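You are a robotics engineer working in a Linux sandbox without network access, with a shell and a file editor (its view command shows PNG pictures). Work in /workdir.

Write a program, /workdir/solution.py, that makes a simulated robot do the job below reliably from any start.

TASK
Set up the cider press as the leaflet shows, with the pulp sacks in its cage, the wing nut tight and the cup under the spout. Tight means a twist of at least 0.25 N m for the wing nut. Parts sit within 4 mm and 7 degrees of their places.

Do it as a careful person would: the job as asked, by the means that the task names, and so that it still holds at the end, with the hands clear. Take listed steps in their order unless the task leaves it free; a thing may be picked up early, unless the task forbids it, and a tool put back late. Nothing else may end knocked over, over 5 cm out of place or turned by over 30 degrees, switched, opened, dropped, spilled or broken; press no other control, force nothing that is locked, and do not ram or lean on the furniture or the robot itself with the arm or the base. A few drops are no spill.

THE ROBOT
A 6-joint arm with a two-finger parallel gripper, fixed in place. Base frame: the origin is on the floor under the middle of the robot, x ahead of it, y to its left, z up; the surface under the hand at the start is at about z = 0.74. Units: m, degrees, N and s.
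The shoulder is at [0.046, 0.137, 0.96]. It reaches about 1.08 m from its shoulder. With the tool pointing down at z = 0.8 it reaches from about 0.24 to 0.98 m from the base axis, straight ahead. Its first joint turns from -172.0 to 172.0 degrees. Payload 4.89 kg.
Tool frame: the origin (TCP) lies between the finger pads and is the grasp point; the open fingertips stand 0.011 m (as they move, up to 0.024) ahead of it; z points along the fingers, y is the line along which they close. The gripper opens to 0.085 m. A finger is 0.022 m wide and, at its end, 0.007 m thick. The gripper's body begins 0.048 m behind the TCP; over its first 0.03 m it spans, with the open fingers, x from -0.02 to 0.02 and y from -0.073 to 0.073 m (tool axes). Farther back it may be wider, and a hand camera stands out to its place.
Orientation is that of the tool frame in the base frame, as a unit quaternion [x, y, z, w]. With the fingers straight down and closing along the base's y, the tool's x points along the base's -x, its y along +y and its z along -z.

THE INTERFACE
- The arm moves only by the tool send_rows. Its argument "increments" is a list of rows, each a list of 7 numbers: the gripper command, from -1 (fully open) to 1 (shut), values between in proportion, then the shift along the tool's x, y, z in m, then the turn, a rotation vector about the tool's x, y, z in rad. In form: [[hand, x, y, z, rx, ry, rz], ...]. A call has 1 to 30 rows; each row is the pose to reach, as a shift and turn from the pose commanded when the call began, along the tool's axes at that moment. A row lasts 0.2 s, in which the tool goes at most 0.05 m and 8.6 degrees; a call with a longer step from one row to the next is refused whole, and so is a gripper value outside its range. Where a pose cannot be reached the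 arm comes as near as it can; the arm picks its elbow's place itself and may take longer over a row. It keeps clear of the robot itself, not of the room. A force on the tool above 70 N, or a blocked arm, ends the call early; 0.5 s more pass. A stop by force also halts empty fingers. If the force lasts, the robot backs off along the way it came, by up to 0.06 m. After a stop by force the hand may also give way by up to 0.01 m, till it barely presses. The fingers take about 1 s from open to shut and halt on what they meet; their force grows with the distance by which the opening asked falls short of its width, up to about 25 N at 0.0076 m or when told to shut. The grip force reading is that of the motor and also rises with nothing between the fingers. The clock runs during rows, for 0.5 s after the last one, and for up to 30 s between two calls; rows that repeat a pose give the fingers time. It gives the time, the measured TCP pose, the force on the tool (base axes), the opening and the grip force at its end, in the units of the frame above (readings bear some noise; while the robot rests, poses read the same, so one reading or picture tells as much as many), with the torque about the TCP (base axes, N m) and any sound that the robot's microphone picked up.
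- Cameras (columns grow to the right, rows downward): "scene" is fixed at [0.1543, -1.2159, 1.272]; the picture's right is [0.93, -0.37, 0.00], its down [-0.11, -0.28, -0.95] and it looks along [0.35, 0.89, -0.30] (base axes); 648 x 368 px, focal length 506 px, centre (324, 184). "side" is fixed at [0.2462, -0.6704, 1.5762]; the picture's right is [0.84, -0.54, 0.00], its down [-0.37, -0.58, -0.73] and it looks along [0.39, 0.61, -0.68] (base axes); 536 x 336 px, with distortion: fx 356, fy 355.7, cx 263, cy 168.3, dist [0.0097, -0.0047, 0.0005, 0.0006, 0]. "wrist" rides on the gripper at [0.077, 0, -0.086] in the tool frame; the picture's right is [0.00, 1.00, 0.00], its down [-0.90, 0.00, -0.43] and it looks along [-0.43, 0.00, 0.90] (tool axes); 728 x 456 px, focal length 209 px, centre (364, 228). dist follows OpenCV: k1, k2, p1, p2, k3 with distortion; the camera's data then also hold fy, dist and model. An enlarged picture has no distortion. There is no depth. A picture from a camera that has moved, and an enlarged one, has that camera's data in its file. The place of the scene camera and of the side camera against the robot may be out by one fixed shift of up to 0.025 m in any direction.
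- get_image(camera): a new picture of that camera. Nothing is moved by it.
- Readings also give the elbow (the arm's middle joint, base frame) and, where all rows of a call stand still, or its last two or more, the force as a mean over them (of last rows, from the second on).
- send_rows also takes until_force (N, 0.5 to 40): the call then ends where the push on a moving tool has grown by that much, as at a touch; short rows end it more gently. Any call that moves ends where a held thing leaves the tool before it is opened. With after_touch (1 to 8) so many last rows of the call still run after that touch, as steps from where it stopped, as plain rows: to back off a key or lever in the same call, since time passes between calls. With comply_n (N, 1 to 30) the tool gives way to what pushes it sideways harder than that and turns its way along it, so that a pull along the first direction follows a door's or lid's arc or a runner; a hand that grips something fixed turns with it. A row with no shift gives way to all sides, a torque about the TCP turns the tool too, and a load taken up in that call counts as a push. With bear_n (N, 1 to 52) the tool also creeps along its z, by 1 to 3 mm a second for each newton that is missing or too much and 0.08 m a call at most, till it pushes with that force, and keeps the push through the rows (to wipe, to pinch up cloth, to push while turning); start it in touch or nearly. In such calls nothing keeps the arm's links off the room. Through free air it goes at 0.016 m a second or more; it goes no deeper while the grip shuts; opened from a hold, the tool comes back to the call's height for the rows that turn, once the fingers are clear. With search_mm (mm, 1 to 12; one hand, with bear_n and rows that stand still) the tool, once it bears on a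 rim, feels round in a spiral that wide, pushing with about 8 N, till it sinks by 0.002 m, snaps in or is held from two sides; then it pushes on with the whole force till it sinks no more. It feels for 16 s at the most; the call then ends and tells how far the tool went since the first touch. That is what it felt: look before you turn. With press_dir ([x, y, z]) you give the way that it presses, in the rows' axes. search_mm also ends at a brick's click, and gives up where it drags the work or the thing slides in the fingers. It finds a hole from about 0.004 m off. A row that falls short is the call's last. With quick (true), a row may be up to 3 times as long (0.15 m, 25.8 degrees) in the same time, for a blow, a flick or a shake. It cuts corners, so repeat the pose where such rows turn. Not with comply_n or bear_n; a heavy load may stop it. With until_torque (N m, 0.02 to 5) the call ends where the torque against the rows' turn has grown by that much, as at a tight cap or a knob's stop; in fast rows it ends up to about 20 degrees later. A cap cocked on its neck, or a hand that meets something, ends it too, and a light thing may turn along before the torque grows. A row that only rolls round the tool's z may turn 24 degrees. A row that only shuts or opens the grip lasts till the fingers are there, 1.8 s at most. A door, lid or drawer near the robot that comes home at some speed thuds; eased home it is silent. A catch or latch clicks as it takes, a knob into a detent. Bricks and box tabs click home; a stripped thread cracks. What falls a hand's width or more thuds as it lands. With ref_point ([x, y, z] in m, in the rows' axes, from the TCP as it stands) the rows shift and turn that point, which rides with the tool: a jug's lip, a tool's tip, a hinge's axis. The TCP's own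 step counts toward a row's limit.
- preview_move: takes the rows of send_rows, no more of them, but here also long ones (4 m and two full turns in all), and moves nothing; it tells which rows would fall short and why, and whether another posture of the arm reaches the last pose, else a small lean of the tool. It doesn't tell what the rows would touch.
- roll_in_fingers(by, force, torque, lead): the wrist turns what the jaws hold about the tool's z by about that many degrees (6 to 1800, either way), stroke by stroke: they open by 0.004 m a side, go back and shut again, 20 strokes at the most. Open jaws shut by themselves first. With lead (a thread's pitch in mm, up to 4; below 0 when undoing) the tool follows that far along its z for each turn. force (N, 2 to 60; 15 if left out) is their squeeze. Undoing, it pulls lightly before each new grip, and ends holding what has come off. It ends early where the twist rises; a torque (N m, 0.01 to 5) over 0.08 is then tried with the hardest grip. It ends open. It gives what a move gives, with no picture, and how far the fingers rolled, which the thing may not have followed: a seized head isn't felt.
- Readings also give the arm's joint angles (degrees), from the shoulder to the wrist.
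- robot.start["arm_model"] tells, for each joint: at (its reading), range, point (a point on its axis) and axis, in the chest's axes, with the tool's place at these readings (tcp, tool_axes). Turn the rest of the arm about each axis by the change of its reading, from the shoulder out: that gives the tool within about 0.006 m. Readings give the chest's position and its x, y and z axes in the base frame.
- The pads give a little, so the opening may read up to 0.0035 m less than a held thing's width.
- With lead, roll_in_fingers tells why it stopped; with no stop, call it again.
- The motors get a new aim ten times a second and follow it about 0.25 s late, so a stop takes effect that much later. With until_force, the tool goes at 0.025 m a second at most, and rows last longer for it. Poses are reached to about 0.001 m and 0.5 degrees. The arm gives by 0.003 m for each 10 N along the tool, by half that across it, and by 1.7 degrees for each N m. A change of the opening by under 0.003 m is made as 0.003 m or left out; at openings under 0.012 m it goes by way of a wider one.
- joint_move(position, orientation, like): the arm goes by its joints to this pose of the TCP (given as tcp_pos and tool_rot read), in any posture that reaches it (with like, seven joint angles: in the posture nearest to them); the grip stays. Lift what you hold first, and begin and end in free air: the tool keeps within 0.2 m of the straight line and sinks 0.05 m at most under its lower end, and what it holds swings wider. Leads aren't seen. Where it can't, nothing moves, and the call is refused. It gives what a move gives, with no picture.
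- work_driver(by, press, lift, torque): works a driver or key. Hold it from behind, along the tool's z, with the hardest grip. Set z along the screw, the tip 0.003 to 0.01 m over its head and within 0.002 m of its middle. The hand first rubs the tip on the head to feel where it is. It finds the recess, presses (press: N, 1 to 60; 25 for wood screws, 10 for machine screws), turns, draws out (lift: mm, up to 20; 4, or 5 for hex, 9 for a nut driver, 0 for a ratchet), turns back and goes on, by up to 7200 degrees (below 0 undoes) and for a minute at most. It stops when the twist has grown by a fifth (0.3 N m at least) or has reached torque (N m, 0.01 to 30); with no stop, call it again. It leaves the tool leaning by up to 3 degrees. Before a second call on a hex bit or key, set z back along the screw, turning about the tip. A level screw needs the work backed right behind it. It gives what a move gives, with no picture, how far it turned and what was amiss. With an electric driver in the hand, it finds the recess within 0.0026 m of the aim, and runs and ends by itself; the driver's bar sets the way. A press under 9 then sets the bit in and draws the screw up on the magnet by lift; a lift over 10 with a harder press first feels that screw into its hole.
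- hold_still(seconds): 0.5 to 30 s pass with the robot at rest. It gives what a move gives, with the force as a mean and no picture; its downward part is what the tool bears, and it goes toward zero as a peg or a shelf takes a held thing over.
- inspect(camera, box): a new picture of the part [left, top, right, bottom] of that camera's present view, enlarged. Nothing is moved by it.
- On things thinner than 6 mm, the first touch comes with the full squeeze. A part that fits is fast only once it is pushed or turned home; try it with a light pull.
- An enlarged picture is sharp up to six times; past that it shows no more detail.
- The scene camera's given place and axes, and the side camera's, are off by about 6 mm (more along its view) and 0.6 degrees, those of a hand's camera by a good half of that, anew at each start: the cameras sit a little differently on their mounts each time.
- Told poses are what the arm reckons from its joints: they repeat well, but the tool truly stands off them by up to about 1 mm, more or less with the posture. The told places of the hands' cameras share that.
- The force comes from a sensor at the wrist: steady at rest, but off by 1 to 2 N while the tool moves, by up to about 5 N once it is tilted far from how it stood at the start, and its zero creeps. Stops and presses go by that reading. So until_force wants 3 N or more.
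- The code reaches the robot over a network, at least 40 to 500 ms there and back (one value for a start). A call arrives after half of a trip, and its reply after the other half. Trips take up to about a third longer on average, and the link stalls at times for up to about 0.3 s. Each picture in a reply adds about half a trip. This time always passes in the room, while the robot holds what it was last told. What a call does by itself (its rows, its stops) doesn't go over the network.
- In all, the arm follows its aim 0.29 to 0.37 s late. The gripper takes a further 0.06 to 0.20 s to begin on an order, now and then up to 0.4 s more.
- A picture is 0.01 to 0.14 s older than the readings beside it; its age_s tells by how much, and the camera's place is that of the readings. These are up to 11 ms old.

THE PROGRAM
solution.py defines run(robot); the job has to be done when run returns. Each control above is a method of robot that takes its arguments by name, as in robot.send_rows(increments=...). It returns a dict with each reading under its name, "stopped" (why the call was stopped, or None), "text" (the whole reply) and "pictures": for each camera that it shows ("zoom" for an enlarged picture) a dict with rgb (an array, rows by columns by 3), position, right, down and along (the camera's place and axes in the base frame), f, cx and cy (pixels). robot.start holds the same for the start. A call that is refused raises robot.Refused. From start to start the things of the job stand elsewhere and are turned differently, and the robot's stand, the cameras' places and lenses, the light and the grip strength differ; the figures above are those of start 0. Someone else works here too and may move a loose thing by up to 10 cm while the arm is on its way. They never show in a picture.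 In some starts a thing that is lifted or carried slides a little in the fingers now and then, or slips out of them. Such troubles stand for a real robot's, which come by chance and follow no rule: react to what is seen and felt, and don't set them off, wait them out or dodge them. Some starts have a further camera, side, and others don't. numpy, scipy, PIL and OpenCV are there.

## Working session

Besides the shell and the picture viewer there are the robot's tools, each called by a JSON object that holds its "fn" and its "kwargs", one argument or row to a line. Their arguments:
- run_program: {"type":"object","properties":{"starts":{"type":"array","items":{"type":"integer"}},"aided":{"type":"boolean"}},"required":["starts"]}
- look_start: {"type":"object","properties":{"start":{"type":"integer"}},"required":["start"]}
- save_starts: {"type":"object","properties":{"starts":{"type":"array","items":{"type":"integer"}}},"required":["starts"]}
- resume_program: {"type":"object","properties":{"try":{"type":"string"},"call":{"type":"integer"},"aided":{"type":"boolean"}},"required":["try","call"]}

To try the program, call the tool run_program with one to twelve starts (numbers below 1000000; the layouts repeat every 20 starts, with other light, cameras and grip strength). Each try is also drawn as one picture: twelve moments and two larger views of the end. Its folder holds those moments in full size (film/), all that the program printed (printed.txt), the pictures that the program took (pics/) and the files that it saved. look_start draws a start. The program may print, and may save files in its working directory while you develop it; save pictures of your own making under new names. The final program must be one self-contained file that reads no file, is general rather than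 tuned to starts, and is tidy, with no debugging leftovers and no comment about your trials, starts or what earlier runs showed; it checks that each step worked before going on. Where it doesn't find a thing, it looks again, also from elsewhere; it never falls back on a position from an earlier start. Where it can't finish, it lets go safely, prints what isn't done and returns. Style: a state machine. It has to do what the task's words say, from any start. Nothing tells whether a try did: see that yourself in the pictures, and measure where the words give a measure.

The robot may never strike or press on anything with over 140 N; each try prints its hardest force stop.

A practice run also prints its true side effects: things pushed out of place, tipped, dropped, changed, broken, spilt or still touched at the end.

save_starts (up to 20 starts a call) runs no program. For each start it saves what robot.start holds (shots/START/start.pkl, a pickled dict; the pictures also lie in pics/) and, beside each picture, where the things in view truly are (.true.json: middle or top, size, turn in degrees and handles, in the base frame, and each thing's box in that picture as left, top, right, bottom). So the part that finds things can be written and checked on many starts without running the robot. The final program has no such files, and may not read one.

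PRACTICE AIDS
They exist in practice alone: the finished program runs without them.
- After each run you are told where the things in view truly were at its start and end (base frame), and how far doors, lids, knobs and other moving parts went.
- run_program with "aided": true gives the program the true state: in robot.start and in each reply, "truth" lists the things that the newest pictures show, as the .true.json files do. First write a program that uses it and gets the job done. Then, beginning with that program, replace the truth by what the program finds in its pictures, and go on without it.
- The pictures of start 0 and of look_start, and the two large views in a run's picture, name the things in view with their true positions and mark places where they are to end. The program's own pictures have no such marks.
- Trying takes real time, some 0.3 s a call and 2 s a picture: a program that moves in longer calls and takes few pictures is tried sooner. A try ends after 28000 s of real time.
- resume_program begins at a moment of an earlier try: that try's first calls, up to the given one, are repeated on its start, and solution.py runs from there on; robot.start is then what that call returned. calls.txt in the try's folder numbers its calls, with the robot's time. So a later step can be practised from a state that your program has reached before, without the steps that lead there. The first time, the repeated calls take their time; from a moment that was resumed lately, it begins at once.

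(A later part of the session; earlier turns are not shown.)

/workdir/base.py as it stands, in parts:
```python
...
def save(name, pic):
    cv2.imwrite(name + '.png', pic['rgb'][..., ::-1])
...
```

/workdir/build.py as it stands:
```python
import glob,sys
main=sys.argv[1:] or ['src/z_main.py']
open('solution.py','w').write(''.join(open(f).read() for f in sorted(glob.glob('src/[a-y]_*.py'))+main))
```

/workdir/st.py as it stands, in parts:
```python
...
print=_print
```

```bash
cd /workdir && sed -n 286,555p src/z_main.py
```

```text
        return self.next_step if len(self.world.loose()) > known else self.survey

    def next_step(self):
        done = {thing.step for thing in self.world.things}
        if self.world.of_kind('nut') and not self.world.loose('nut') and not self.nut_tight:
            return self.tighten
        waiting = [step for step in self.steps if step not in done]
        if not waiting:
            return self.withdraw
        self.step = self.errand = waiting[0]
        parts = self.world.loose(self.step.kind)
        if not parts:
            self.step.troubles += 1
            return self.survey
        self.part = min(parts, key=lambda part: (self.step.miss(self.world, part) > 25, part.tries,
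                                                 round(tilt_of(part.place) / 45)))
        return self.locate

    def locate(self):
        """Looks closely at the part, which is gone, or still to be moved, or down at its seat."""
        part, step, world = self.part, self.step, self.world
        self.arm.asked_opening, self.banned = WIDEST, []
        expected_down = self.errand is step and step.is_down(world, part)
        self.views = self.look_closely([part] + self.neighbours() * int(expected_down))
        if expected_down:
            part.place = step.guess(world, part, self.views)
        if not self.confirm(part, self.views, FAINT if expected_down else CLEAR, reaches=(8, 4, 2, 1)):
            part.tries += 1
            return self.locate if expected_down and part.tries < 3 else self.search
        if part.kind == 'sack' and tilt_of(part.place) > 45:
            part.place = right_way_up(self.views, part.place)
        return self.check if self.errand is step and step.is_down(world, part) else self.plan

    def neighbours(self):
        """The seated parts that setting this one down may have shifted."""
        return [thing for thing in self.world.of_kind(*JOSTLED.get(self.part.kind, ())) if thing.step]

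    def check(self):
        """Accepts a part that sits well in its seat. One that does not is set right, and so are its neighbours."""
        part, step = self.part, self.step
        if self.wants_correction(part, step):
            if part.kind == 'sack':
                return self.nudge
            if self.planner.transfer(part, step):
                return self.plan
        for other in self.neighbours():
            if self.wants_correction(other, other.step):
                other.step = None
        part.step = step
        return self.next_step

    # States: moving a part

    def errands(self):
        """The errand at hand, and the detours that may lead up to it."""
        yield self.errand
        if self.errand is self.step:
            yield Parking(self.world, self.part)
            if tilt_of(self.part.place) > 45:
                yield Shifting(self.world, self.part)

    def plan(self):
        """Chooses a grasp. A part that none can seat is set down afresh, or a neighbour makes room for it."""
        part, world = self.part, self.world
        for errand in self.errands():
            if choice := self.planner.transfer(part, errand, self.banned):
                self.step.troubles += errand is not self.errand
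                self.errand, (self.grasp, self.goal) = errand, choice
                return self.take
        part.tries += 1
        if part.kind == 'sleeve' and tilt_of(part.place) > 45:
            part.place = twisted(part.place, np.r_[0, 0, 0, 0, 0, np.pi], part.middle)
        if part.tries > 1:
            for other in sorted(world.loose(), key=lambda other: np.linalg.norm(other.middle - part.middle))[1:4]:
                if self.planner.transfer(other, errand := Parking(world, other)):
                    self.part, self.errand = other, errand
                    self.step.troubles += 1
                    return self.locate
        raise Trouble('there is no free grasp')

    def take(self):
        arm, part = self.arm, self.part
        arm.asked_opening = self.grasp.opening(SPARE_TO_TAKE)
        tool = part.place @ self.grasp.tool
        if not self.go(shift(z=part.corners[:, 2].max() + 0.05 - tool[2, 3]) @ tool):
            self.banned.append(self.grasp)
            return self.plan
        view, before = arm.picture(surroundings(part)), part.place
        still_there = self.confirm(part, [view], FAINT, prior=stiffness((5, 5, 0.7), (1, 1, 5), before[:3, :3]))
        if not still_there or np.linalg.norm(part.middle - apply(before, part.shape.middle)) > 4 * MM:
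            raise Trouble('the part has been moved')
        part.place = before
        is_down = self.errand is self.step and self.step.is_down(self.world, part)
        if not is_down:
            self.confirm(part, self.views + [view], FAINT, reaches=(3, 1.5))
        tool = part.place @ self.grasp.tool
        self.follow([shift(z=arm.aim[2, 3] - 0.015 - tool[2, 3]) @ tool])
        self.follow(straight(arm.aim, tool, 3 * MM), until_force=5)
        arm.set_opening(0)
        if abs(arm.opening - self.grasp.width) > 6 * MM:
            raise Trouble('the fingers have not closed on the part')
        self.load, self.origin, self.taken_at = (part, self.grasp), part.place, tool
        if is_down:
            self.goal = min(self.step.seats(self.world), key=lambda seat: gap_between(seat, part.place)[1])
            return self.slide
        if not self.rise() or not self.measure_hold():
            self.let_go()
            raise Trouble('the part does not come up as it should')
        return self.carry

    def entry(self):
        """The tool's pose over the goal where the part is still well clear of everything."""
        place = shift(*self.errand.aside * self.world.stand.place[:3, 0]) @ self.goal
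        height = 0.2
        while height > 0.025 and self.world.clearance(self.part.shape, shift(z=height - 0.004) @ place,
                                                      [self.part]) > 10 * MM:
            height -= 0.004
        return shift(z=height) @ place @ self.grasp.tool

    def choose_goal(self):
        """Takes the goal nearest to the one planned that is still free for the part as it is held now."""
        goals = self.errand.goals(self.planner, self.grasp)
        for goal in sorted(goals, key=lambda goal: np.dot(gap_between(goal, self.goal), (1000, 1))):
            tool = goal @ self.grasp.tool
            if self.planner.stop_cost(tool, self.part, self.grasp, self.errand.spare, least=0.1 * MM) < np.inf:
                self.goal = goal
                return
        raise Trouble('the hand has no room to set the part down')

    def carry(self):
        self.choose_goal()
        if not self.go(self.entry()):
            raise Trouble('there is no free way')
        if not self.measure_hold() and self.errand is self.step:
            raise Trouble('the part sits oddly in the fingers')
        if self.errand is self.step and not self.stand_in_place():
            raise Trouble('the stand has been moved')
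        return self.set_down

    def set_down(self):
        self.choose_goal()
        entry = self.entry()
        if max(np.divide(gap_between(self.arm.tool, entry), (30 * MM, 14))) > 1:
            self.step.troubles += 1
            return self.carry
        self.follow([entry], until_force=6)
        self.ease_in(shift(*self.errand.aside * self.world.stand.place[:3, 0]) @ self.goal @ self.grasp.tool)
        return self.slide if self.errand.aside else self.release

    def slide(self):
        """Moves a part that stands close to its goal onto it, barely lifted."""
        tool, lifted = self.goal @ self.grasp.tool, shift(z=1.5 * MM) @ self.arm.aim
        over = shift(z=lifted[2, 3] - tool[2, 3]) @ tool
        self.feel([lifted], until_force=8)
        self.feel(straight(lifted, over, 1.5 * MM, 1), until_force=4)
        self.lower(shift(z=-4 * MM) @ self.arm.aim)
        return self.release

    def release(self):
        arm, errand = self.arm, self.errand
        self.part.place, self.load = errand.landing(self.world, self.goal), None
        arm.set_opening(self.grasp.opening(errand.spare))
        arm.follow(errand.retreat(arm.aim))
        self.follow([shift(z=0.03) @ arm.aim], until_force=8)
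        return self.locate if errand is self.step else self.next_step

    def nudge(self):
        """Works a sack to its seat with the shut fingers pressed on its top.

        A straight pull across the sack would only tip it, so the fingers sway along it, less and less, as they go.
        """
        arm, sack, seat = self.arm, self.part, self.step.seats(self.world)[0]
        offset, yaw = self.step.error(self.world, sack)
        arm.asked_opening = 0
        touch = shift(43 * MM, 0, sack.shape.bounds[1, 2] + fingertip_reach(0))
        tools = [sack.place @ touch @ turn(Z, flip) @ TOOL_DOWN for flip in (0, 180)]
        tool = min(tools, key=self.planner.reach_cost)
        if not self.go(shift(z=0.035) @ tool):
            raise Trouble('there is no free way')
        if self.lower(shift(z=-5 * MM) @ tool) > 10 * MM:
            raise Trouble('the hand has met something')
        arm.send([arm.aim] * 8, bear_n=10)
        drag = -offset[:2] - (np.clip(offset[0], -1.2 * MM, 1.2 * MM), 0)
        start, correction = arm.aim, np.r_[seat[:3, :2] @ drag, 0, 0, -1.3 * np.radians(yaw)]
        shares = np.linspace(0, 1, 60)
        sways = np.interp(shares, (0, 0.6, 1), (5 * MM, 5 * MM, 0)) * np.sin(12 * np.pi * shares)
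        self.feel([shift(*sway * seat[:3, 1]) @ twisted(start, min(1, 2.5 * share) * correction, start[:3, 3])
                   for share, sway in zip(shares, sways)], bear_n=10)
        self.follow([shift(z=height) @ arm.aim for height in (4 * MM, 0.035)])
        return self.locate

    # States: the nut

    def tighten(self):
        """One stroke: takes the nut's hub between its wings and turns it as far as the wrist goes, or till it bears."""
        arm, kinematics, nut = self.arm, self.arm.kinematics, self.world.of_kind('nut')[0]
        self.strokes += 1
        if self.strokes > MOST_STROKES:
            return self.give_up
        grip = shift(z=5 * MM + fingertip_reach(31.6 * MM)) @ turn(Z, 90) @ TOOL_DOWN

        def start():
            level = shift(*nut.place[:3, 3]) @ turn(Z, yaw_of(nut.place)) @ grip
            return kinematics.rolled(level[:3, 3], -Z, wrapped(kinematics.roll(level) + 65, 180) - 65)

        arm.asked_opening, hover = 46 * MM, shift(z=36 * MM) @ start()
        if gap_between(arm.aim, hover)[0] < 10 * MM:
            self.follow(kinematics.between(arm.aim, hover))
        elif not self.go(hover):
            raise Trouble('there is no free way')
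        view = arm.picture(surroundings(nut, 10 * MM))
        place, score = max((recognition([view], 'nut', nut.place @ turn(Z, lag), self.world.bodies(nut),
                                        prior=stiffness((0.3, 0.3, 0.7), (0.3, 0.3, 10))) for lag in (0, 15, 30, -15)),
                           key=lambda match: match[1])
        if score < FAINT:
            raise Trouble('the nut is not as it was left')
        nut.place = place
        tool = start()
        self.follow(kinematics.between(arm.aim, shift(z=34 * MM) @ tool))
        self.follow(straight(arm.aim, tool, 4 * MM), until_force=5)
        idle = arm.torque[2]
        arm.set_opening(0)
        if abs(arm.opening - 31 * MM) > 5 * MM:
            raise Trouble('the fingers have not closed on the nut')
        tool, room = shift(*(arm.tool - tool)[:2, 3]) @ tool, 160 - kinematics.roll(tool)
        path = [shift(z=-NUT_PITCH * angle / 360) @ tool @ turn(Z, angle) for angle in np.arange(5, room, 5)]
        if self.feel(path, until_torque=0.12, until_force=12):
            self.nut_tight = self.draw_up(idle)
        turned = kinematics.roll(arm.tool) - kinematics.roll(tool)
        nut.place = (shift(*arm.tool[:2, 3], nut.place[2, 3] - NUT_PITCH * turned / 360)
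                     @ turn(Z, yaw_of(nut.place) - turned))
        arm.set_opening(46 * MM)
        self.follow([shift(z=36 * MM) @ arm.aim])
        return self.next_step

    def draw_up(self, idle):
        """Turns on in small steps, and tells whether the twist has come to what is wanted."""
        arm, twists = self.arm, [0.0]
        while arm.kinematics.roll(arm.aim) < 168 and len(twists) < 45 and np.linalg.norm(arm.force) < 15:
            self.feel([arm.aim @ turn(Z, 3 if twists[-1] < TIGHT else 0)] * 4)
            twists.append(arm.torque[2] - idle)
            if np.mean(twists[-3:]) >= TIGHT:
                return True
        return False

    # States: trouble, and the end

    def recover(self):
        """Backs out upward. A part that is carried is put aside, or else back; then the stand is looked at again."""
        carried = self.load and not self.step.is_down(self.world, self.part)
        if carried and not isinstance(self.errand, PuttingBack) and self.rise():
            self.errand = Parking(self.world, self.part) if self.errand is self.step else PuttingBack(self.taken_at)
            self.goal = self.origin
            return self.carry
        self.let_go()
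        return self.recheck_stand if self.rise() else self.report

    def recheck_stand(self):
        stand = self.world.stand
        self.arm.asked_opening = WIDEST
        views = self.looks(surroundings(stand, 0), 0.35, ((30, 70), (30, -70), (35, 0), (10, 0)), 2)
        level = stiffness((10, 10, 0.3), (0.05, 0.05, 10))
        place, support = fit(views, stand.shape, stand.place, self.world.bodies(stand), prior=level)
        if support < 0.15:
            place = spot_stand(views, box((-0.15, 0.15), (-0.15, 0.15), (0,)) + stand.middle, self.world.table)
            if place is None:
                raise Trouble('the stand is not to be seen')
            place, _ = fit(views, stand.shape, place, prior=level)
        if max(np.divide(gap_between(place, stand.place), (2 * MM, 1))) > 1:
            self.world.move_stand(place)
```

```bash
cd /workdir && ls runs/030_start71 | head -30; head -c 5000 runs/030_start71/log.txt; echo ....; cat dev/*.py | head -0; ls dev; cat b.sh show.sh
```

```text
calls.txt
film
film.png
fit_0086_3.jpg
fit_0104_3.jpg
fit_0122_3.jpg
fit_0140_3.jpg
fit_0159_3.jpg
fit_0177_3.jpg
fit_0195_3.jpg
fit_0213_3.jpg
fit_0231_3.jpg
fit_0249_3.jpg
log.txt
pics
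printed.txt
scan_0068_0.jpg
scan_0068_1.jpg
scan_0086_0.jpg
scan_0086_1.jpg
scan_0104_0.jpg
scan_0104_1.jpg
scan_0122_0.jpg
scan_0122_1.jpg
scan_0140_0.jpg
scan_0140_1.jpg
scan_0159_0.jpg
scan_0159_1.jpg
scan_0177_0.jpg
scan_0177_1.jpg
== find_stand drain disc #0 t0
  #1 t1 send3  p[ 559.3  135.  1200.5] F[ 0.   0.4 -1.8] T[-0.06, 0.01, -0.01] gap85.1 g0  
  #2 t3 send4  p[ 680.4   69.5 1220.1] F[ 0.9  0.4 -0.5] T[-0.07, 0.13, 0.01] gap85.1 g0  
  #5 t10 send20  p[ 566.2   50.8 1112.8] F[1.1 0.6 0.1] T[-0.08, 0.17, 0.1] gap85.1 g0  
  #8 t16 send22  p[ 489.   139.8 1108.3] F[ 1.5 -0.5 -1.6] T[0.04, 0.06, 0.09] gap85.1 g0  
  #11 t22 send20  p[ 547.8  201.1 1118.2] F[ 0.2  0.  -1.7] T[-0.11, -0.05, -0.01] gap85.1 g0  
  #14 t29 send28  p[ 608.2  160.3 1052.4] F[ 0.8  0.7 -0.5] T[-0.11, 0.11, 0.0] gap85.1 g0  
  #15 t32 send11  p[ 632.3  144.5 1026.6] F[ 0.3  0.6 -0.7] T[-0.08, 0.03, 0.02] gap85.1 g0  
  #18 t36 send13  p[ 631.9  144.3 1026.7] F[ 0.8  0.1 -0.7] T[-0.03, 0.13, 0.0] gap85.1 g0  
  #21 t40 send13  p[ 632.   144.2 1026.8] F[ 0.   1.  -0.4] T[-0.15, 0.01, 0.0] gap85.1 g0  
  #24 t44 send13  p[ 631.9  144.1 1026.8] F[ 0.7  0.1 -0.9] T[0.0, 0.1, 0.0] gap85.1 g0  
>>! drain disc: the stand does not match its model
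== find_stand drain disc #25 t44
  #26 t46 send4  p[ 630.9  143.4 1200.2] F[ 0.   0.3 -1. ] T[-0.05, 0.0, 0.01] gap85.1 g0  
  #27 t52 send24  p[ 620.3 -150.1 1219.6] F[ 0.4  0.6 -0.2] T[-0.08, 0.07, 0.0] gap85.1 g0  
  #30 t58 send17  p[ 505.4   61.8 1111.9] F[0.6 0.7 0.1] T[-0.09, 0.1, 0.07] gap85.1 g0  
  #33 t64 send23  p[ 428.4  151.1 1107.6] F[ 0.3  0.4 -1.7] T[-0.08, -0.09, 0.02] gap85.1 g0  
  #36 t70 send20  p[ 486.4  211.8 1118. ] F[-0.1  0.  -2.5] T[-0.15, -0.09, 0.01] gap85.1 g0  
  #39 t77 send28  p[ 547.   171.5 1055.9] F[ 0.1  0.7 -1.2] T[-0.13, 0.01, -0.01] gap85.1 g0  
  #40 t80 send11  p[ 570.1  154.8 1030.4] F[-0.2  0.3 -1. ] T[-0.05, -0.02, 0.01] gap85.1 g0  
  #43 t84 send13  p[ 570.1  155.3 1030.7] F[-0.1  1.1 -0.5] T[-0.17, -0.01, 0.02] gap85.1 g0  
  #46 t88 send13  p[ 570.1  155.1 1030.7] F[ 0.3  0.8 -1. ] T[-0.12, 0.05, 0.0] gap85.1 g0  
  #49 t92 send13  p[ 570.2  155.3 1030.7] F[-0.4  0.  -0.5] T[0.0, -0.04, 0.01] gap85.1 g0  
== survey drain disc #50 t92
>  mount [ 4.5  1.9 -0.3] [-0.7 -0.2 -0.1] [-61.5   9.   -0.6]
  #52 t97 send18  p[ 537.3 -325.4 1133.6] F[ 1.5  1.5 -0.5] T[-0.16, 0.24, 0.12] gap85.1 g0  
  #55 t100 send9  p[ 348.  -276.7 1123.4] F[ 0.9  0.6 -1. ] T[-0.05, 0.1, 0.06] gap85.1 g0  
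  #58 t104 send12  p[ 429.5  -97.1 1172. ] F[ 0.1  0.5 -0.9] T[-0.1, -0.01, 0.0] gap85.1 g0  
  #61 t110 send11  p[ 528.   255.5 1133.2] F[ 1.5  0.2 -0.7] T[0.0, 0.21, 0.1] gap85.1 g0  
  #64 t112 send8  p[ 340.   302.3 1123.3] F[ 1.1 -0.2 -1.4] T[0.08, 0.07, 0.11] gap85.1 g0  
  #67 t115 send7  p[ 421.7  483.6 1169.9] F[ 0.6 -0.1 -1.8] T[-0.03, 0.03, 0.01] gap85.1 g0  
>  found high half[607, 535, 802]/0 low half[718, 490, 801]/1 plank[564, -229, 766]/0 plank[563, -63, 766]/1 sack[462, 535, 786]/0 sack[497, 372, 786]/1 nut[640, -231, 766]/1 cup[575, 308, 775]/1 block[384, -119, 753]/1 block[483, -63, 766]/1 holder[700, 309, 770]/2 pin[700, 308, 799]/2 holder[750, 309, 771]/2 pin[750, 308, 799]/2 sleeve[728, 351, 795]/0 peg[645, 309, 763]/8
== next_step drain disc #68 t115
== survey drain disc #68 t115
>  mount [ 4.5  1.9 -0.3] [-0.7 -0.2 -0.1] [-61.5   9.   -0.6]
  #70 t151 send21  p[ 433.3 -307.3 1137.4] F[ 1.6  0.8 -1.4] T[-0.06, 0.22, 0.1] gap85.1 g0  
  #73 t153 send5  p[ 343.4 -128.6 1148.4] F[ 1.1  0.1 -2.2] T[-0.05, 0.02, 0.03] gap85.1 g0  
  #76 t157 send11  p[ 538.7  -76.2 1173.7] F[ 0.4  0.4 -1.2] T[-0.11, 0.05, -0.01] gap85.1 g0  
  #79 t162 send10  p[ 423.7  273.4 1136.4] F[ 1.5  0.8 -0.8] T[-0.09, 0.19, 0.1] gap85.1 g0  
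  #82 t165 send10  p[ 335.3  450.8 1147.2] F[ 0.7  0.1 -1.8] T[-0.06, -0.01, 0.03] gap85.1 g0  
  #85 t168 send6  p[ 531.   502.2 1174. ] F[ 0.8  0.5 -1.1] T[-0.11, 0.14, -0.02] gap85.1 g0  
>  fit#86 plank x3 0.42 moved [-0.1  0.1  0.4] 0deg | truth d[-0.2 -0.7 -1.1] yaw -0 tilt 1/0
>  fit#86 plank x3 0.44 moved [ 0.1  0.3 -0.4] 1deg | truth d[-0.5 -0.2 -1.4] yaw 0 tilt 1/0
>  fit#86 nut x3 0.34 moved [ 0.1 -0.1  0.5] 2deg | truth d[-0.2 -0.6 -1.3] yaw -0 tilt 2/0
>  fit#86 block x3 0.47 moved [ 0.4 -0.   0.2] 0deg | truth d[-0.8 -1.1  0. ] yaw 0 tilt 1/0
>  fit#86 block x3 0.55 moved [ 0.1  0.3 -0.7] 1deg | truth d[-0.6 -0.9  0.5] yaw 0 tilt 0/0
>  fit#86 high half x3 0.44 moved [ 0.  -0.2  0.3] 0deg | truth d[-1.3 -1.2  0.1] yaw 0 tilt 0/0
>  fit#86 low half x3 0.39 moved [-0.2 -0.3  0.5] 0deg | truth d[-1.1 -0.7 -0. ] yaw 0 tilt 1/0
>  fit#86 sack x3 0.39 moved [ 0.  -0.4  0.3] 0deg | truth d[-0.6 -1.3 -0.4] yaw -0 tilt 0/0
>  fit#86 sack x3 0.34 moved [ 0.  -0.6  0.8] 1deg | truth d[-0.1 -1.4 -0.1] yaw 0 tilt 1/0
>  fit#86 cup x3 0.31 moved [0.8 0.5 1.5] 2deg | truth d[ 0.9 -1.2  0.3] yaw -1 tilt 0/0
>  fit#86 pin x3 0.42 moved [-0.3 -0.6  0.3] 23deg | truth d[ 0.5 -0.7  0.9] yaw -1 tilt 1/2
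>  fit#86 pin x3 0.31 moved [ 0.2 -0.4 -0.3] 12deg | truth d[ 0.9 -0.4  0.9] yaw -1 tilt 2/2
>  fit#86 sleeve x3 0.46 moved [ 0.3 -0.2 -0.3] 10deg | truth d[-0.1 -0.8  0.6] yaw -2 tilt 0/0
>  found 
== next_step drain disc #86 t168
== survey drain disc #86 t168
>  mount [ 4.5....
aided.py
common.py
exp1.py
exp2.py
exp3.py
log.py
nut.py
sackdrag.py
sackdrop.py
settle.py
stop1.py
survey.py
python3 build.py src/z_main.py dev/common.py dev/log.py "$@" && python3 -c "compile(open('solution.py').read(),'s','exec')"
# show.sh RUN from to : compact call log
awk -v a=$2 -v b=$3 '{ if (match($0,/#[0-9]+/)) n=substr($0,RSTART+1,RLENGTH-1)+0; if (n>=a && n<=b) print }' runs/$1/log.txt | grep -v '^== \(next\|plan\)' | sed 's/mean force.*//; s/stopped in row \([0-9]*\): the \([a-z]*\).*/STOP \1 \2/' | sed "s/{'until_force': /{F/; s/{'until_torque': 0.12, 'until_force': 12}/{T}/; s/ T\[[^]]*\]//; s/   */ /g" | cut -c1-${4:-150}
```

```bash
cd /workdir && python3 -c "
from PIL import Image
ims=[Image.open(f'runs/030_start71/scan_0068_{i}.jpg') for i in (0,1)]
print([i.size for i in ims])
W=max(i.size[0] for i in ims);H=sum(i.size[1] for i in ims)
o=Image.new('RGB',(W,H));y=0
for i in ims:o.paste(i,(0,y));y+=i.size[1]
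o.thumbnail((1800,1800));o.save('/tmp/a.png')"; cat st.py; cat src/d_vision.py
```

```text
[(2184, 456), (2184, 456)]
"""load a saved state offline: job=load('023_start45',438)"""
import glob,subprocess,sys,os
_src="".join(open(f).read() for f in sorted(glob.glob("/workdir/src/[a-y]_*.py"))+["/workdir/src/z_main.py","/workdir/dev/common.py","/workdir/dev/log.py"]).replace("open('log.txt', 'w')","open('/dev/null','w')")
exec(compile(_src,"devsrc","exec"))
def load(run,n,name=''):
    f=sorted(glob.glob(f'/workdir/runs/{run}/state_{n:04d}_{name}*.pkl'))[-1]
    class U(pickle.Unpickler):
        def persistent_load(self,p): return globals()[p[1]] if p[0]=='class' else SHAPES[p[1]] if p[0]=='shape' else None
    name,n,d,start=U(open(f,'rb')).load()
    job=Job.__new__(Job); job.__dict__.update(d); return job
import re
from PIL import Image
def pic_map(run):
    calls=[(int(l.split()[0]),l.split()[3]) for l in open(f'/workdir/runs/{run}/calls.txt')]
    ns=[n for n,name in calls if name in('get_image','inspect')]
    fs=sorted([f for f in glob.glob(f'/workdir/runs/{run}/pics/*.png') if not os.path.basename(f).startswith('000')],key=lambda f:int(os.path.basename(f).split('_')[0]))
    assert len(ns)==len(fs),(len(ns),len(fs))
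    return dict(zip(ns,fs))
def view_of(f,mount,opening=WIDEST):
    d=json.load(open(f[:-4]+'.json')); d=d.get('camera',d) if isinstance(d.get('camera',d),dict) else d
    d['rgb']=np.array(Image.open(f).convert('RGB')); return View(d,opening,mount)
def views_before(run,n,count,mount):
    m=pic_map(run); return [view_of(m[k],mount) for k in sorted(m) if k<=n][-count:] if 0 else [view_of(m[k],mount) for k in [k for k in sorted(m) if k<=n][-count:]]
print=_print


# ---------------------------------------------------------------------------------------------------------------
# Matching models to pictures
# ---------------------------------------------------------------------------------------------------------------

CAMERA_MOUNT = pose((0.077, 0, -0.0865)) @ turn(Y, -25.5) @ turn(Z, 90)
SIZE_DOUBT = 0.012


class View:
    """A picture of the hand camera, with the tool's pose and the fingers' opening at that moment."""

    def __init__(self, picture, opening, mount=CAMERA_MOUNT):
        axes = np.column_stack([picture['right'], picture['down'], picture['along']])
        told = pose(picture['position'], Rotation.from_matrix(axes).as_matrix())
        self.tool = told @ inverse(CAMERA_MOUNT)
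        self.mount, self.opening = mount, opening
        self.focal, self.centre = picture['f'], np.array([picture['cx'], picture['cy']]) - 0.5
        self.rgb = picture['rgb']
        self.size = np.array(self.rgb.shape[1::-1])
        self._blurred = {}

    @property
    def camera(self):
        return self.tool @ self.mount

    def project(self, points):
        """Pixels and depths of points."""
        local = apply(inverse(self.camera), points)
        depth = np.maximum(local[..., 2], 1e-3)
        return self.centre + self.focal * local[..., :2] / depth[..., None], depth

    def contains(self, pixels, border=3):
        return np.all((pixels >= border) & (pixels < self.size - border), axis=-1)

    def blurred(self, sigma):
        """The picture on a scale that evens out the contrast of light and dark parts."""
        level = max(0, round(2 * np.log2(max(sigma, 0.1) / 0.8)))
        if level not in self._blurred:
            image = np.log(self.rgb.astype(np.float32) + 30)
            self._blurred[level] = cv2.GaussianBlur(image, (0, 0), 0.8 * 2 ** (level / 2))
        return self._blurred[level]

    def sample(self, pixels, sigma):
        pixels = pixels.astype(np.float32)
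        return cv2.remap(self.blurred(sigma), pixels[..., 0], pixels[..., 1], cv2.INTER_LINEAR,
                         borderMode=cv2.BORDER_REPLICATE)

    def unhidden(self, points, others):
        """Which points lie in the picture with neither the hand nor another body in front of them."""
        seen = self.contains(self.project(points)[0])
        eye = self.camera[:3, 3]
        blockers = [(shape, place, 0.0) for shape, place in others]
        blockers.append((hand_shape(self.opening, with_camera=False), self.tool, 1.5 * MM))
        for shape, place, grow in blockers:
            index = np.flatnonzero(seen)
            rays = unit(points[index] - eye)
            index = index[np.linalg.norm(np.cross(rays, apply(place, shape.middle) - eye), axis=1) < shape.radius]
            if len(index):
                back = inverse(place)
                seen[index] = ~shape.hides(apply(back, points[index]), apply(back, eye), grow - 0.4 * MM)
        return seen


class EdgeSearch:
    """The edges that one picture shows across a model's outline, up to a reach on either side."""

    STEPS = 10

    def __init__(self, view, shape, place, reach, others=(), most=400):
        index = shape.outline(apply(inverse(place), view.camera[:3, 3]))
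        index = index[np.linspace(0, len(index) - 1, min(most, len(index))).astype(int)]
        self.expected = len(index)
        index = index[view.unhidden(apply(place, shape.points[index]), others)]
        points = apply(place, shape.points[index])
        pixels, depth = view.project(points)
        along = view.project(points + MM * shape.tangents[index] @ place[:3, :3].T)[0] - pixels
        usable = np.linalg.norm(along, axis=1) > 0.25 * MM * view.focal / depth
        self.view, self.index, self.points = view, index[usable], shape.points[index[usable]]
        self.pixels, along = pixels[usable], unit(along[usable])
        self.normals = along @ np.array([[0, 1], [-1, 0]])
        self.scale = depth[usable] / view.focal
        if not len(self.index):
            self.offsets, self.strength = np.zeros((2, 0, 2 * self.STEPS + 1))
            return
        step = max(0.7, reach / np.median(self.scale) / self.STEPS)
        grid = step * np.arange(-self.STEPS - 2, self.STEPS + 3)
        line = self.pixels[:, None] + grid[:, None] * self.normals[:, None]
        left, middle, right = (view.sample(line + side * max(step, 1.5) * along[:, None], 0.6 * step)
                               for side in (-1, 0, 1))
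        colours = (left + middle + right) / 3
        across = np.linalg.norm(colours[:, 2:] - colours[:, :-2], axis=2)
        lengthwise = np.linalg.norm(right - left, axis=2)[:, 2:-2] * min(1, step / 1.5)
        before, slope, after = across[:, :-2], across[:, 1:-1], across[:, 2:]
        peak = (slope >= before) & (slope > after)
        contrast = np.maximum(slope - 1.5 * lengthwise - 0.01, 0)
        self.strength = peak * contrast ** 2 / (contrast ** 2 + 0.08 ** 2)
        between = 0.5 * (after - before) / np.maximum(2 * slope - before - after, 1e-6)
        self.offsets = (grid[2:-2] + step * peak * between) * self.scale[:, None]

    def match(self, place, sigma):
        """For each point: where it is, how far off its edge lies, how sure that is, and which way closes the gap."""
        view = self.view
        points = apply(place, self.points)
        pixels, _ = view.project(points)
        moved = np.sum((pixels - self.pixels) * self.normals, 1) * self.scale
        misses = self.offsets - moved[:, None]
        votes = self.strength * np.exp(-0.5 * (misses / sigma) ** 2)
        total = votes.sum(1)
        lean = np.sum((pixels - view.centre) * self.normals, 1) / view.focal
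        directions = np.c_[self.normals, -lean] @ view.camera[:3, :3].T
        return points, (votes * misses).sum(1) / (total + 1e-9), total / (total + 0.25), directions

    def support(self, place, sigma):
        """For each point, how clearly an edge lies on it, from 0 to 1."""
        moved = np.sum((self.view.project(apply(place, self.points))[0] - self.pixels) * self.normals, 1) * self.scale
        return (self.strength * np.exp(-0.5 * ((self.offsets - moved[:, None]) / sigma) ** 2)).max(1)

    def evenness(self, place, sigma):
        """The share of the edges that show, marked down where those of one direction are missing."""
        support = self.support(place, sigma)
        weights = (self.normals @ arc(1, 0, 0, 157.5, 8)[:, :2].T) ** 4
        return np.sqrt(support.sum() / max(len(support), 1) * np.min(support @ weights / (weights.sum(0) + 1e-9)))


def solve_step(blocks, prior, offset):
    """One least-squares step from (Jacobian, misses, weights) blocks and a prior that lies at an offset."""
    normal, right = prior.copy(), prior @ offset
    for jacobian, misses, weights in blocks:
        normal += jacobian.T @ (weights[:, None] * jacobian)
        right += jacobian.T @ (weights * misses)
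    return np.linalg.solve(normal, right)


def stiffness(shifts, turns, axes=np.eye(3)):
    """The prior for a pose that may be off by so many millimetres and degrees along and about the axes."""
    frame = np.kron(np.eye(2), axes)
    return frame @ np.diag(np.r_[np.multiply(shifts, MM), np.radians(turns)] ** -2.0) @ frame.T


def lever(points, about, directions):
    return np.c_[directions, np.cross(points - about, directions)]


def fit(views, shape, place, others=(), reaches=(6, 3, 1.5), prior=stiffness((20, 20, 8), (8, 8, 30)), most=300,
        in_sight=0.2):
    """Moves a model from a guess onto its edges in the pictures. Gives its pose and the share of edges that show.

    Where less than a share in_sight of its outline is unhidden, the rest of that share counts as missing.
    """
    guess, prior = place, block_diag(prior, SIZE_DOUBT ** -2)
    for reach in np.multiply(reaches, MM):
        searches = [EdgeSearch(view, shape, place, reach, others, most) for view in views]
        for sigma in reach / np.array([2, 2, 2.5, 3, 3.5, 4]):
            middle, blocks = apply(place, shape.middle), []
            for search in searches:
                points, misses, weights, directions = search.match(place, sigma)
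                growth = np.sum(directions * (points - middle), 1)
                blocks.append((np.c_[lever(points, middle, directions), growth], 1.4 * misses,
                               weights * 40 / max(search.expected, 40) / sigma ** 2))
            offset = np.r_[apply(guess, shape.middle) - middle, rotation_vector(guess @ inverse(place)), 0]
            place = twisted(place, solve_step(blocks, prior, offset)[:6], middle)
    counts = [len(search.points) for search in searches]
    shares = [search.evenness(place, sigma + 0.3 * MM) for search in searches]
    return place, np.dot(counts, shares) / max(sum(counts), in_sight * sum(search.expected for search in searches), 1)


def calibrate(views, trusts, shape, place):
    """Fits a level model and the camera's seat on the hand together. The views get the new seat."""
    mount, moved = CAMERA_MOUNT, np.zeros(12)
    for view in views:
        view.mount = mount
    prior = np.zeros((12, 12))
    prior[:6, :6], prior[6:, 6:] = stiffness((50, 50, 10), (0.05, 0.05, 20)), stiffness((5, 5, 5), (0.6, 0.6, 0.6))
    for reach in np.array([16, 10, 6, 3, 1.5, 1.2]) * MM:
        searches = [EdgeSearch(view, shape, place, reach, most=900) for view in views]
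        for sigma in reach / np.array([2, 2, 2, 2.5, 2.5, 3, 3.5, 4]):
            blocks = []
            for search, trust in zip(searches, trusts):
                points, misses, weights, directions = search.match(place, sigma)
                camera = search.view.camera
                seat = -lever(points, camera[:3, 3], directions) @ np.kron(np.eye(2), camera[:3, :3])
                blocks.append((np.c_[lever(points, place[:3, 3], directions), seat], 1.4 * misses,
                               weights * trust / sigma ** 2))
            step = solve_step(blocks, prior, -moved)
            moved += step
            place, mount = twisted(place, step[:6], place[:3, 3]), mount @ twisted(pose(), step[6:], np.zeros(3))
            for view in views:
                view.mount = mount
    return place, mount, np.mean(np.concatenate([search.support(place, 0.7 * MM) for search in searches]))
```

View /tmp/a.png

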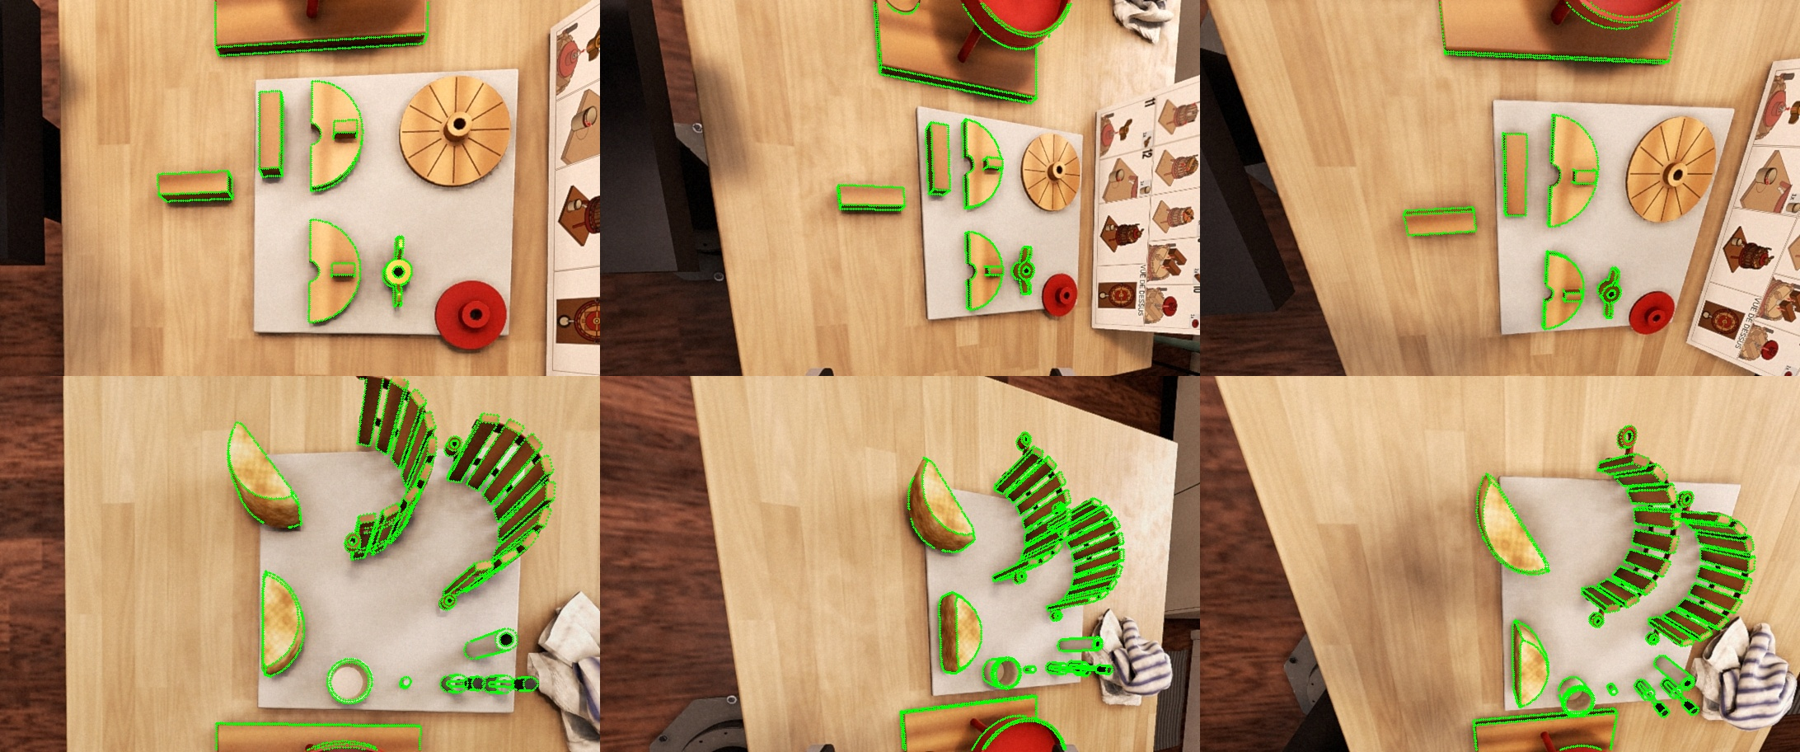

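```bash
cd /workdir && cat src/f_world.py src/c_models.py; ls runs/030_start71/*.pkl | head
```

```text
# ---------------------------------------------------------------------------------------------------------------
# What stands where
# ---------------------------------------------------------------------------------------------------------------

BULKY = ('table', 'mat', 'leaflet', 'cloth')
MAT_TOP, CAGE_TOP, SPINDLE_TIP = 12 * MM, 190 * MM, 247 * MM


class Thing:
    def __init__(self, kind, place):
        self.kind, self.shape, self.place = kind, SHAPES[kind], place
        self.step, self.tries, self.corrections = None, 0, 0

    @property
    def middle(self):
        return apply(self.place, self.shape.middle)

    @property
    def corners(self):
        return apply(self.place, self.shape.corners)

    def overlaps(self, shape, place):
        """Whether a body would lie partly inside this thing."""
        if np.linalg.norm(self.middle - apply(place, shape.middle)) > self.shape.radius + shape.radius:
            return False
        return np.mean(self.shape.distance(apply(inverse(self.place) @ place, shape.skin[::5])) < 0.5 * MM) > 0.15


class World:
    """The stand, the fixtures round it and the parts, each with its latest known pose."""

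    def __init__(self, stand):
        self.stand = Thing('stand', stand)
        self.table = stand[2, 3]
        self.things = [self.stand, Thing('table', stand)]

    def of_kind(self, *kinds):
        return [thing for thing in self.things if thing.kind in kinds]

    def loose(self, *kinds):
        """The parts of these kinds, or of any, that have no seat yet."""
        return [thing for thing in self.of_kind(*kinds or PINCHES) if thing.step is None]

    def move_stand(self, place):
        change = place @ inverse(self.stand.place)
        for thing in self.things:
            if thing is self.stand or thing.step:
                thing.place = change @ thing.place

    def free_spots(self, part):
        """Level places on the table or a mat with room round them, the roomiest first."""
        radius = np.hypot(*(part.shape.corners - part.shape.middle)[:, :2].T).max() + 8 * MM
        others = np.vstack([apply(thing.place, thing.shape.cloud) for thing in self.things
                            if thing is not part and thing.kind not in ('table', 'mat')])
        spots = []
        for x, y in itertools.product(np.arange(-0.3, 0.1, 0.02), np.arange(-0.4, 0.42, 0.02)):
            spot = apply(self.stand.place, (x, y, 0))
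            outside = min((mat.shape.distance(apply(inverse(mat.place), [spot]) * (1, 1, 0) + (0, 0, MAT_TOP / 2))[0]
                           for mat in self.of_kind('mat')), default=1)
            inside = any(np.all(abs(apply(inverse(mat.place), spot)[:2]) < mat.shape.bounds[1, :2] - radius)
                         for mat in self.of_kind('mat'))
            room = np.hypot(*(others - spot)[:, :2].T).min() - radius
            if (inside or outside > radius) and room > 15 * MM and spot[0] > 0.42:
                spots.append((room, spot + inside * MAT_TOP * Z))
        chosen = []
        for _, spot in sorted(spots, key=lambda pair: -pair[0]):
            if all(np.linalg.norm(spot - other) > 0.12 for other in chosen):
                chosen.append(spot)
        return chosen

    def bodies(self, *ignored):
        """What may hide a part from the camera."""
        return [(thing.shape, thing.place) for thing in self.things if thing not in ignored and thing.kind not in BULKY]

    def clearance(self, shape, place, ignored=(), far=20 * MM):
        """The distance from a body to the nearest thing, up to a limit."""
        nearest, back, middle = far, inverse(place), apply(place, shape.middle)
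        for thing in self.things:
            if thing in ignored or np.linalg.norm(thing.middle - middle) > thing.shape.radius + shape.radius + nearest:
                continue
            if thing.kind in BULKY:
                distances = thing.shape.distance(apply(inverse(thing.place) @ place, shape.vertices))
            else:
                points = apply(back @ thing.place, thing.shape.cloud)
                near = np.all((points > shape.bounds[0] - nearest) & (points < shape.bounds[1] + nearest), axis=1)
                distances = shape.distance(points[near]) if near.any() else [nearest]
            nearest = min(nearest, np.min(distances))
        return nearest

    def overhung(self, shape, place, ignored=(), margin=0.5 * MM):
        """Whether a body would meet something on its way straight up."""
        back, middle = inverse(place), apply(place, shape.middle)
        floor = apply(place, shape.corners)[:, 2].min()
        for thing in self.things:
            if thing not in ignored and thing.kind not in BULKY:
                points = apply(thing.place, thing.shape.cloud)
                points = points[(points[:, 2] > floor) & (np.hypot(*(points - middle)[:, :2].T) < shape.radius)]
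                if len(points) and shape.hides(apply(back, points), apply(back, middle - 100 * Z), margin).any():
                    return True
        return False

    def arm_clearance(self, centres):
        return min(thing.shape.distance(apply(inverse(thing.place), centres)).min() for thing in self.things
                   if thing.kind in BULKY or np.linalg.norm(centres - thing.middle, axis=1).min()
                   < thing.shape.radius + 0.08) - 55 * MM


def band(radius, z, start=0, end=360, count=25):
    """A mark that runs round an upright wall."""
    line = arc(radius, z, start, end, count)
    return [(line[i:i + 2], unit((line[i] + line[i + 1]) * (1, 1, 0))) for i in range(count - 1)]


def bore(radius, top, bottom=0, centre=(0, 0)):
    return [(arc(radius, top, centre=centre), Z), (arc(radius, bottom, centre=centre), -Z)]


def stand_shape():
    """Origin on the table under the spindle, x away from the spout."""
    pieces = [(box((-162.5, 97.5), (-99.7, 99.7), (0, 15.3)), 'wood'),
              (lathe((87.7, 86), (87.7, 91.7), count=48), 'red'),
              (lathe((5.8, 91.7), (5.8, 242.5), (4, 247)), 'steel'),
              (rod((-86, 0, 89), (-114, 0, 84), 4.5), None), (rod((-112, 0, 86), (-114, 0, 72), 4.5), None)]
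    for start in np.arange(0, 360, 22.5):
        wall = [arc(87.7, z, start, start + 22.5, 4) for z in (91.7, 109.8)]
        pieces.append((np.vstack(wall + [arc(84.6, z, start, start + 22.5, 2) for z in (91.7, 109.8)]), None))
    for angle in (0, 120, -120):
        pieces.append((apply(turn(Z, angle), rod((80, 0, 15), (62, 0, 86), 7)), None))
    marks = [(arc(87.7, 109.8, count=49), Z), (arc(84.1, 109.8, count=49), Z),
             (arc(28.5, 15.4, count=37, centre=(-129.4, 0)), Z), (arc(4, 91.8, count=13, centre=(-79.1, 0)), Z)]
    return Shape(pieces, marks, cut=lambda p: (abs(p[:, 2] - 91.7) < 0.1) & (np.hypot(p[:, 0], p[:, 1]) > 84))


def wheel_shape(radius, thickness, hub, height, paint, grooves=0):
    marks = bore(6.7, height) + [(arc(hub + 0.1, thickness + 0.1), Z)]
    for index in range(grooves):
        marks.append((apply(turn(Z, 360 * index / grooves), [(19, 0, thickness), (61, 0, thickness)]), Z))
    return Shape([(lathe((radius, 0), (radius, thickness), count=48), paint),
                  (lathe((hub, thickness), (hub, height)), paint)], marks, cut=within(6.7))


def within(radius):
    return lambda points: np.hypot(points[:, 0], points[:, 1]) < radius


def cage_shape(eye_top):
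    """Origin on the cage's axis; the slats stand on the +x side."""
    slat = box((66, 73.6), (-8, 8), (0, 100))
    pieces = [(apply(turn(Z, angle), slat), 'brown') for angle in range(-80, 81, 20)]
    marks = [mark for z in (25, 37, 78.7, 90.3) for mark in band(75.5, z, -82, 82, 41)]
    for y in (-86.8, 86.8):
        pieces.append((lathe((7.7, eye_top - 10.3), (7.7, eye_top), centre=(0, y), count=20), 'red'))
        marks += bore(3.8, eye_top, eye_top - 10.3, centre=(0, y))
    return Shape(pieces, marks, cut=lambda p: np.hypot(p[:, 0], abs(p[:, 1]) - 86.8) < 3.8, pitch=3)


def sack_shape():
    section = np.vstack([arc(61, 0, -71.5, 71.5, 13, centre=(-0.3, 0)), [(15.7, 50, 0), (15.7, -50, 0)]])
    core = np.array([37, 0, 0])
    layers = [(0.87, 0), (1, 11.7), (1, 58.3), (0.87, 70)]
    return Shape([(np.vstack([(section - core) * scale + core + (0, 0, z) for scale, z in layers]), 'sack')])


def plank_shape():
    marks = [(arc(13.1, 14.2, -86, 86, 13), Z), (arc(13.1, 0, -86, 86, 13), -Z)]
    return Shape([(np.vstack([arc(63.4, z, -88.7, 88.7) for z in (0, 14.2)]), 'wood'),
                  (box((28.6, 55.8), (-6.8, 6.8), (14.2, 30)), 'wood')], marks, cut=within(13.1))


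def nut_shape():
    wing = [(x, y, z) for x in (-2.9, 2.9) for y, z in ((14, 4.7), (40.6, 13.6), (40.6, 28), (38, 31.5), (25.5, 31.5),
                                                        (14, 21.6))]
    return Shape([(lathe((15.8, 0), (15.8, 22)), 'brass'), (np.array(wing), 'brass'),
                  (np.array(wing) * (1, -1, 1), 'brass')], bore(6.5, 22), cut=within(6.5))


PIN = [(lathe((2.9, 0), (2.9, 68.5), count=16), 'steel'), (lathe((6.7, 68.5), (6.7, 91.4), count=20), 'black')]
HOLDER = [(lathe((9.9, -1), (9.9, 35)), 'steel')]
SHAPES = {
    'stand': stand_shape(),
    'disc': wheel_shape(64.4, 7.8, 13.8, 23.8, 'wood', grooves=12),
    'sleeve': Shape([(lathe((10.9, 0), (10.9, 84)), 'steel')], bore(6.6, 84), cut=within(6.6), pitch=2),
    'low half': cage_shape(36),
    'high half': cage_shape(90),
    'pin': Shape(PIN, pitch=1.5),
    'housed pin': Shape(PIN + HOLDER, bore(4.3, 35)[:1], pitch=1.5),
    'sack': sack_shape(),
    'plank': plank_shape(),
    'block': Shape([(box((-44.7, 44.7), (-12.8, 12.8), (0, 25.8)), 'wood')]),
    'plate': wheel_shape(41.8, 6.7, 15.6, 21.8, 'red'),
    'nut': nut_shape(),
    'cup': Shape([(lathe((22.1, 0), (25.4, 47.5)), 'cream')],
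                 [(arc(22.1, 47.5), Z)] + band(25, 38) + band(25.4, 44), cut=lambda p: within(22)(p) & (p[:, 2] > 1)),
    'holder': Shape(HOLDER, cut=within(4.3), pitch=2),
    'peg': Shape([(lathe((5.5, 0), (5.5, 22)), 'steel')], pitch=1.5),
    'mat': Shape([(box((-160, 160), (-160, 160), (0, 11)), 'mat')], pitch=5),
    'table': Shape([(box((-900, 900), (-900, 900), (-50, 0)), None)], pitch=200),
    'leaflet': Shape([(np.vstack([box((175, 450), (-210, 280), (0,)), box((335, 450), (-210, 280), (300,))]), None)],
                     pitch=50),
    'cloth': Shape([(np.vstack([box((165, 400), (-280, 30), (0,)), box((205, 400), (-280, 30), (90,))]), None)],
                   pitch=50),
}
runs/030_start71/state_0000_find_stand.pkl
runs/030_start71/state_0025_find_stand.pkl
runs/030_start71/state_0050_survey.pkl
runs/030_start71/state_0068_survey.pkl
runs/030_start71/state_0086_survey.pkl
runs/030_start71/state_0104_survey.pkl
runs/030_start71/state_0122_survey.pkl
runs/030_start71/state_0140_survey.pkl
runs/030_start71/state_0159_survey.pkl
runs/030_start71/state_0177_survey.pkl
```

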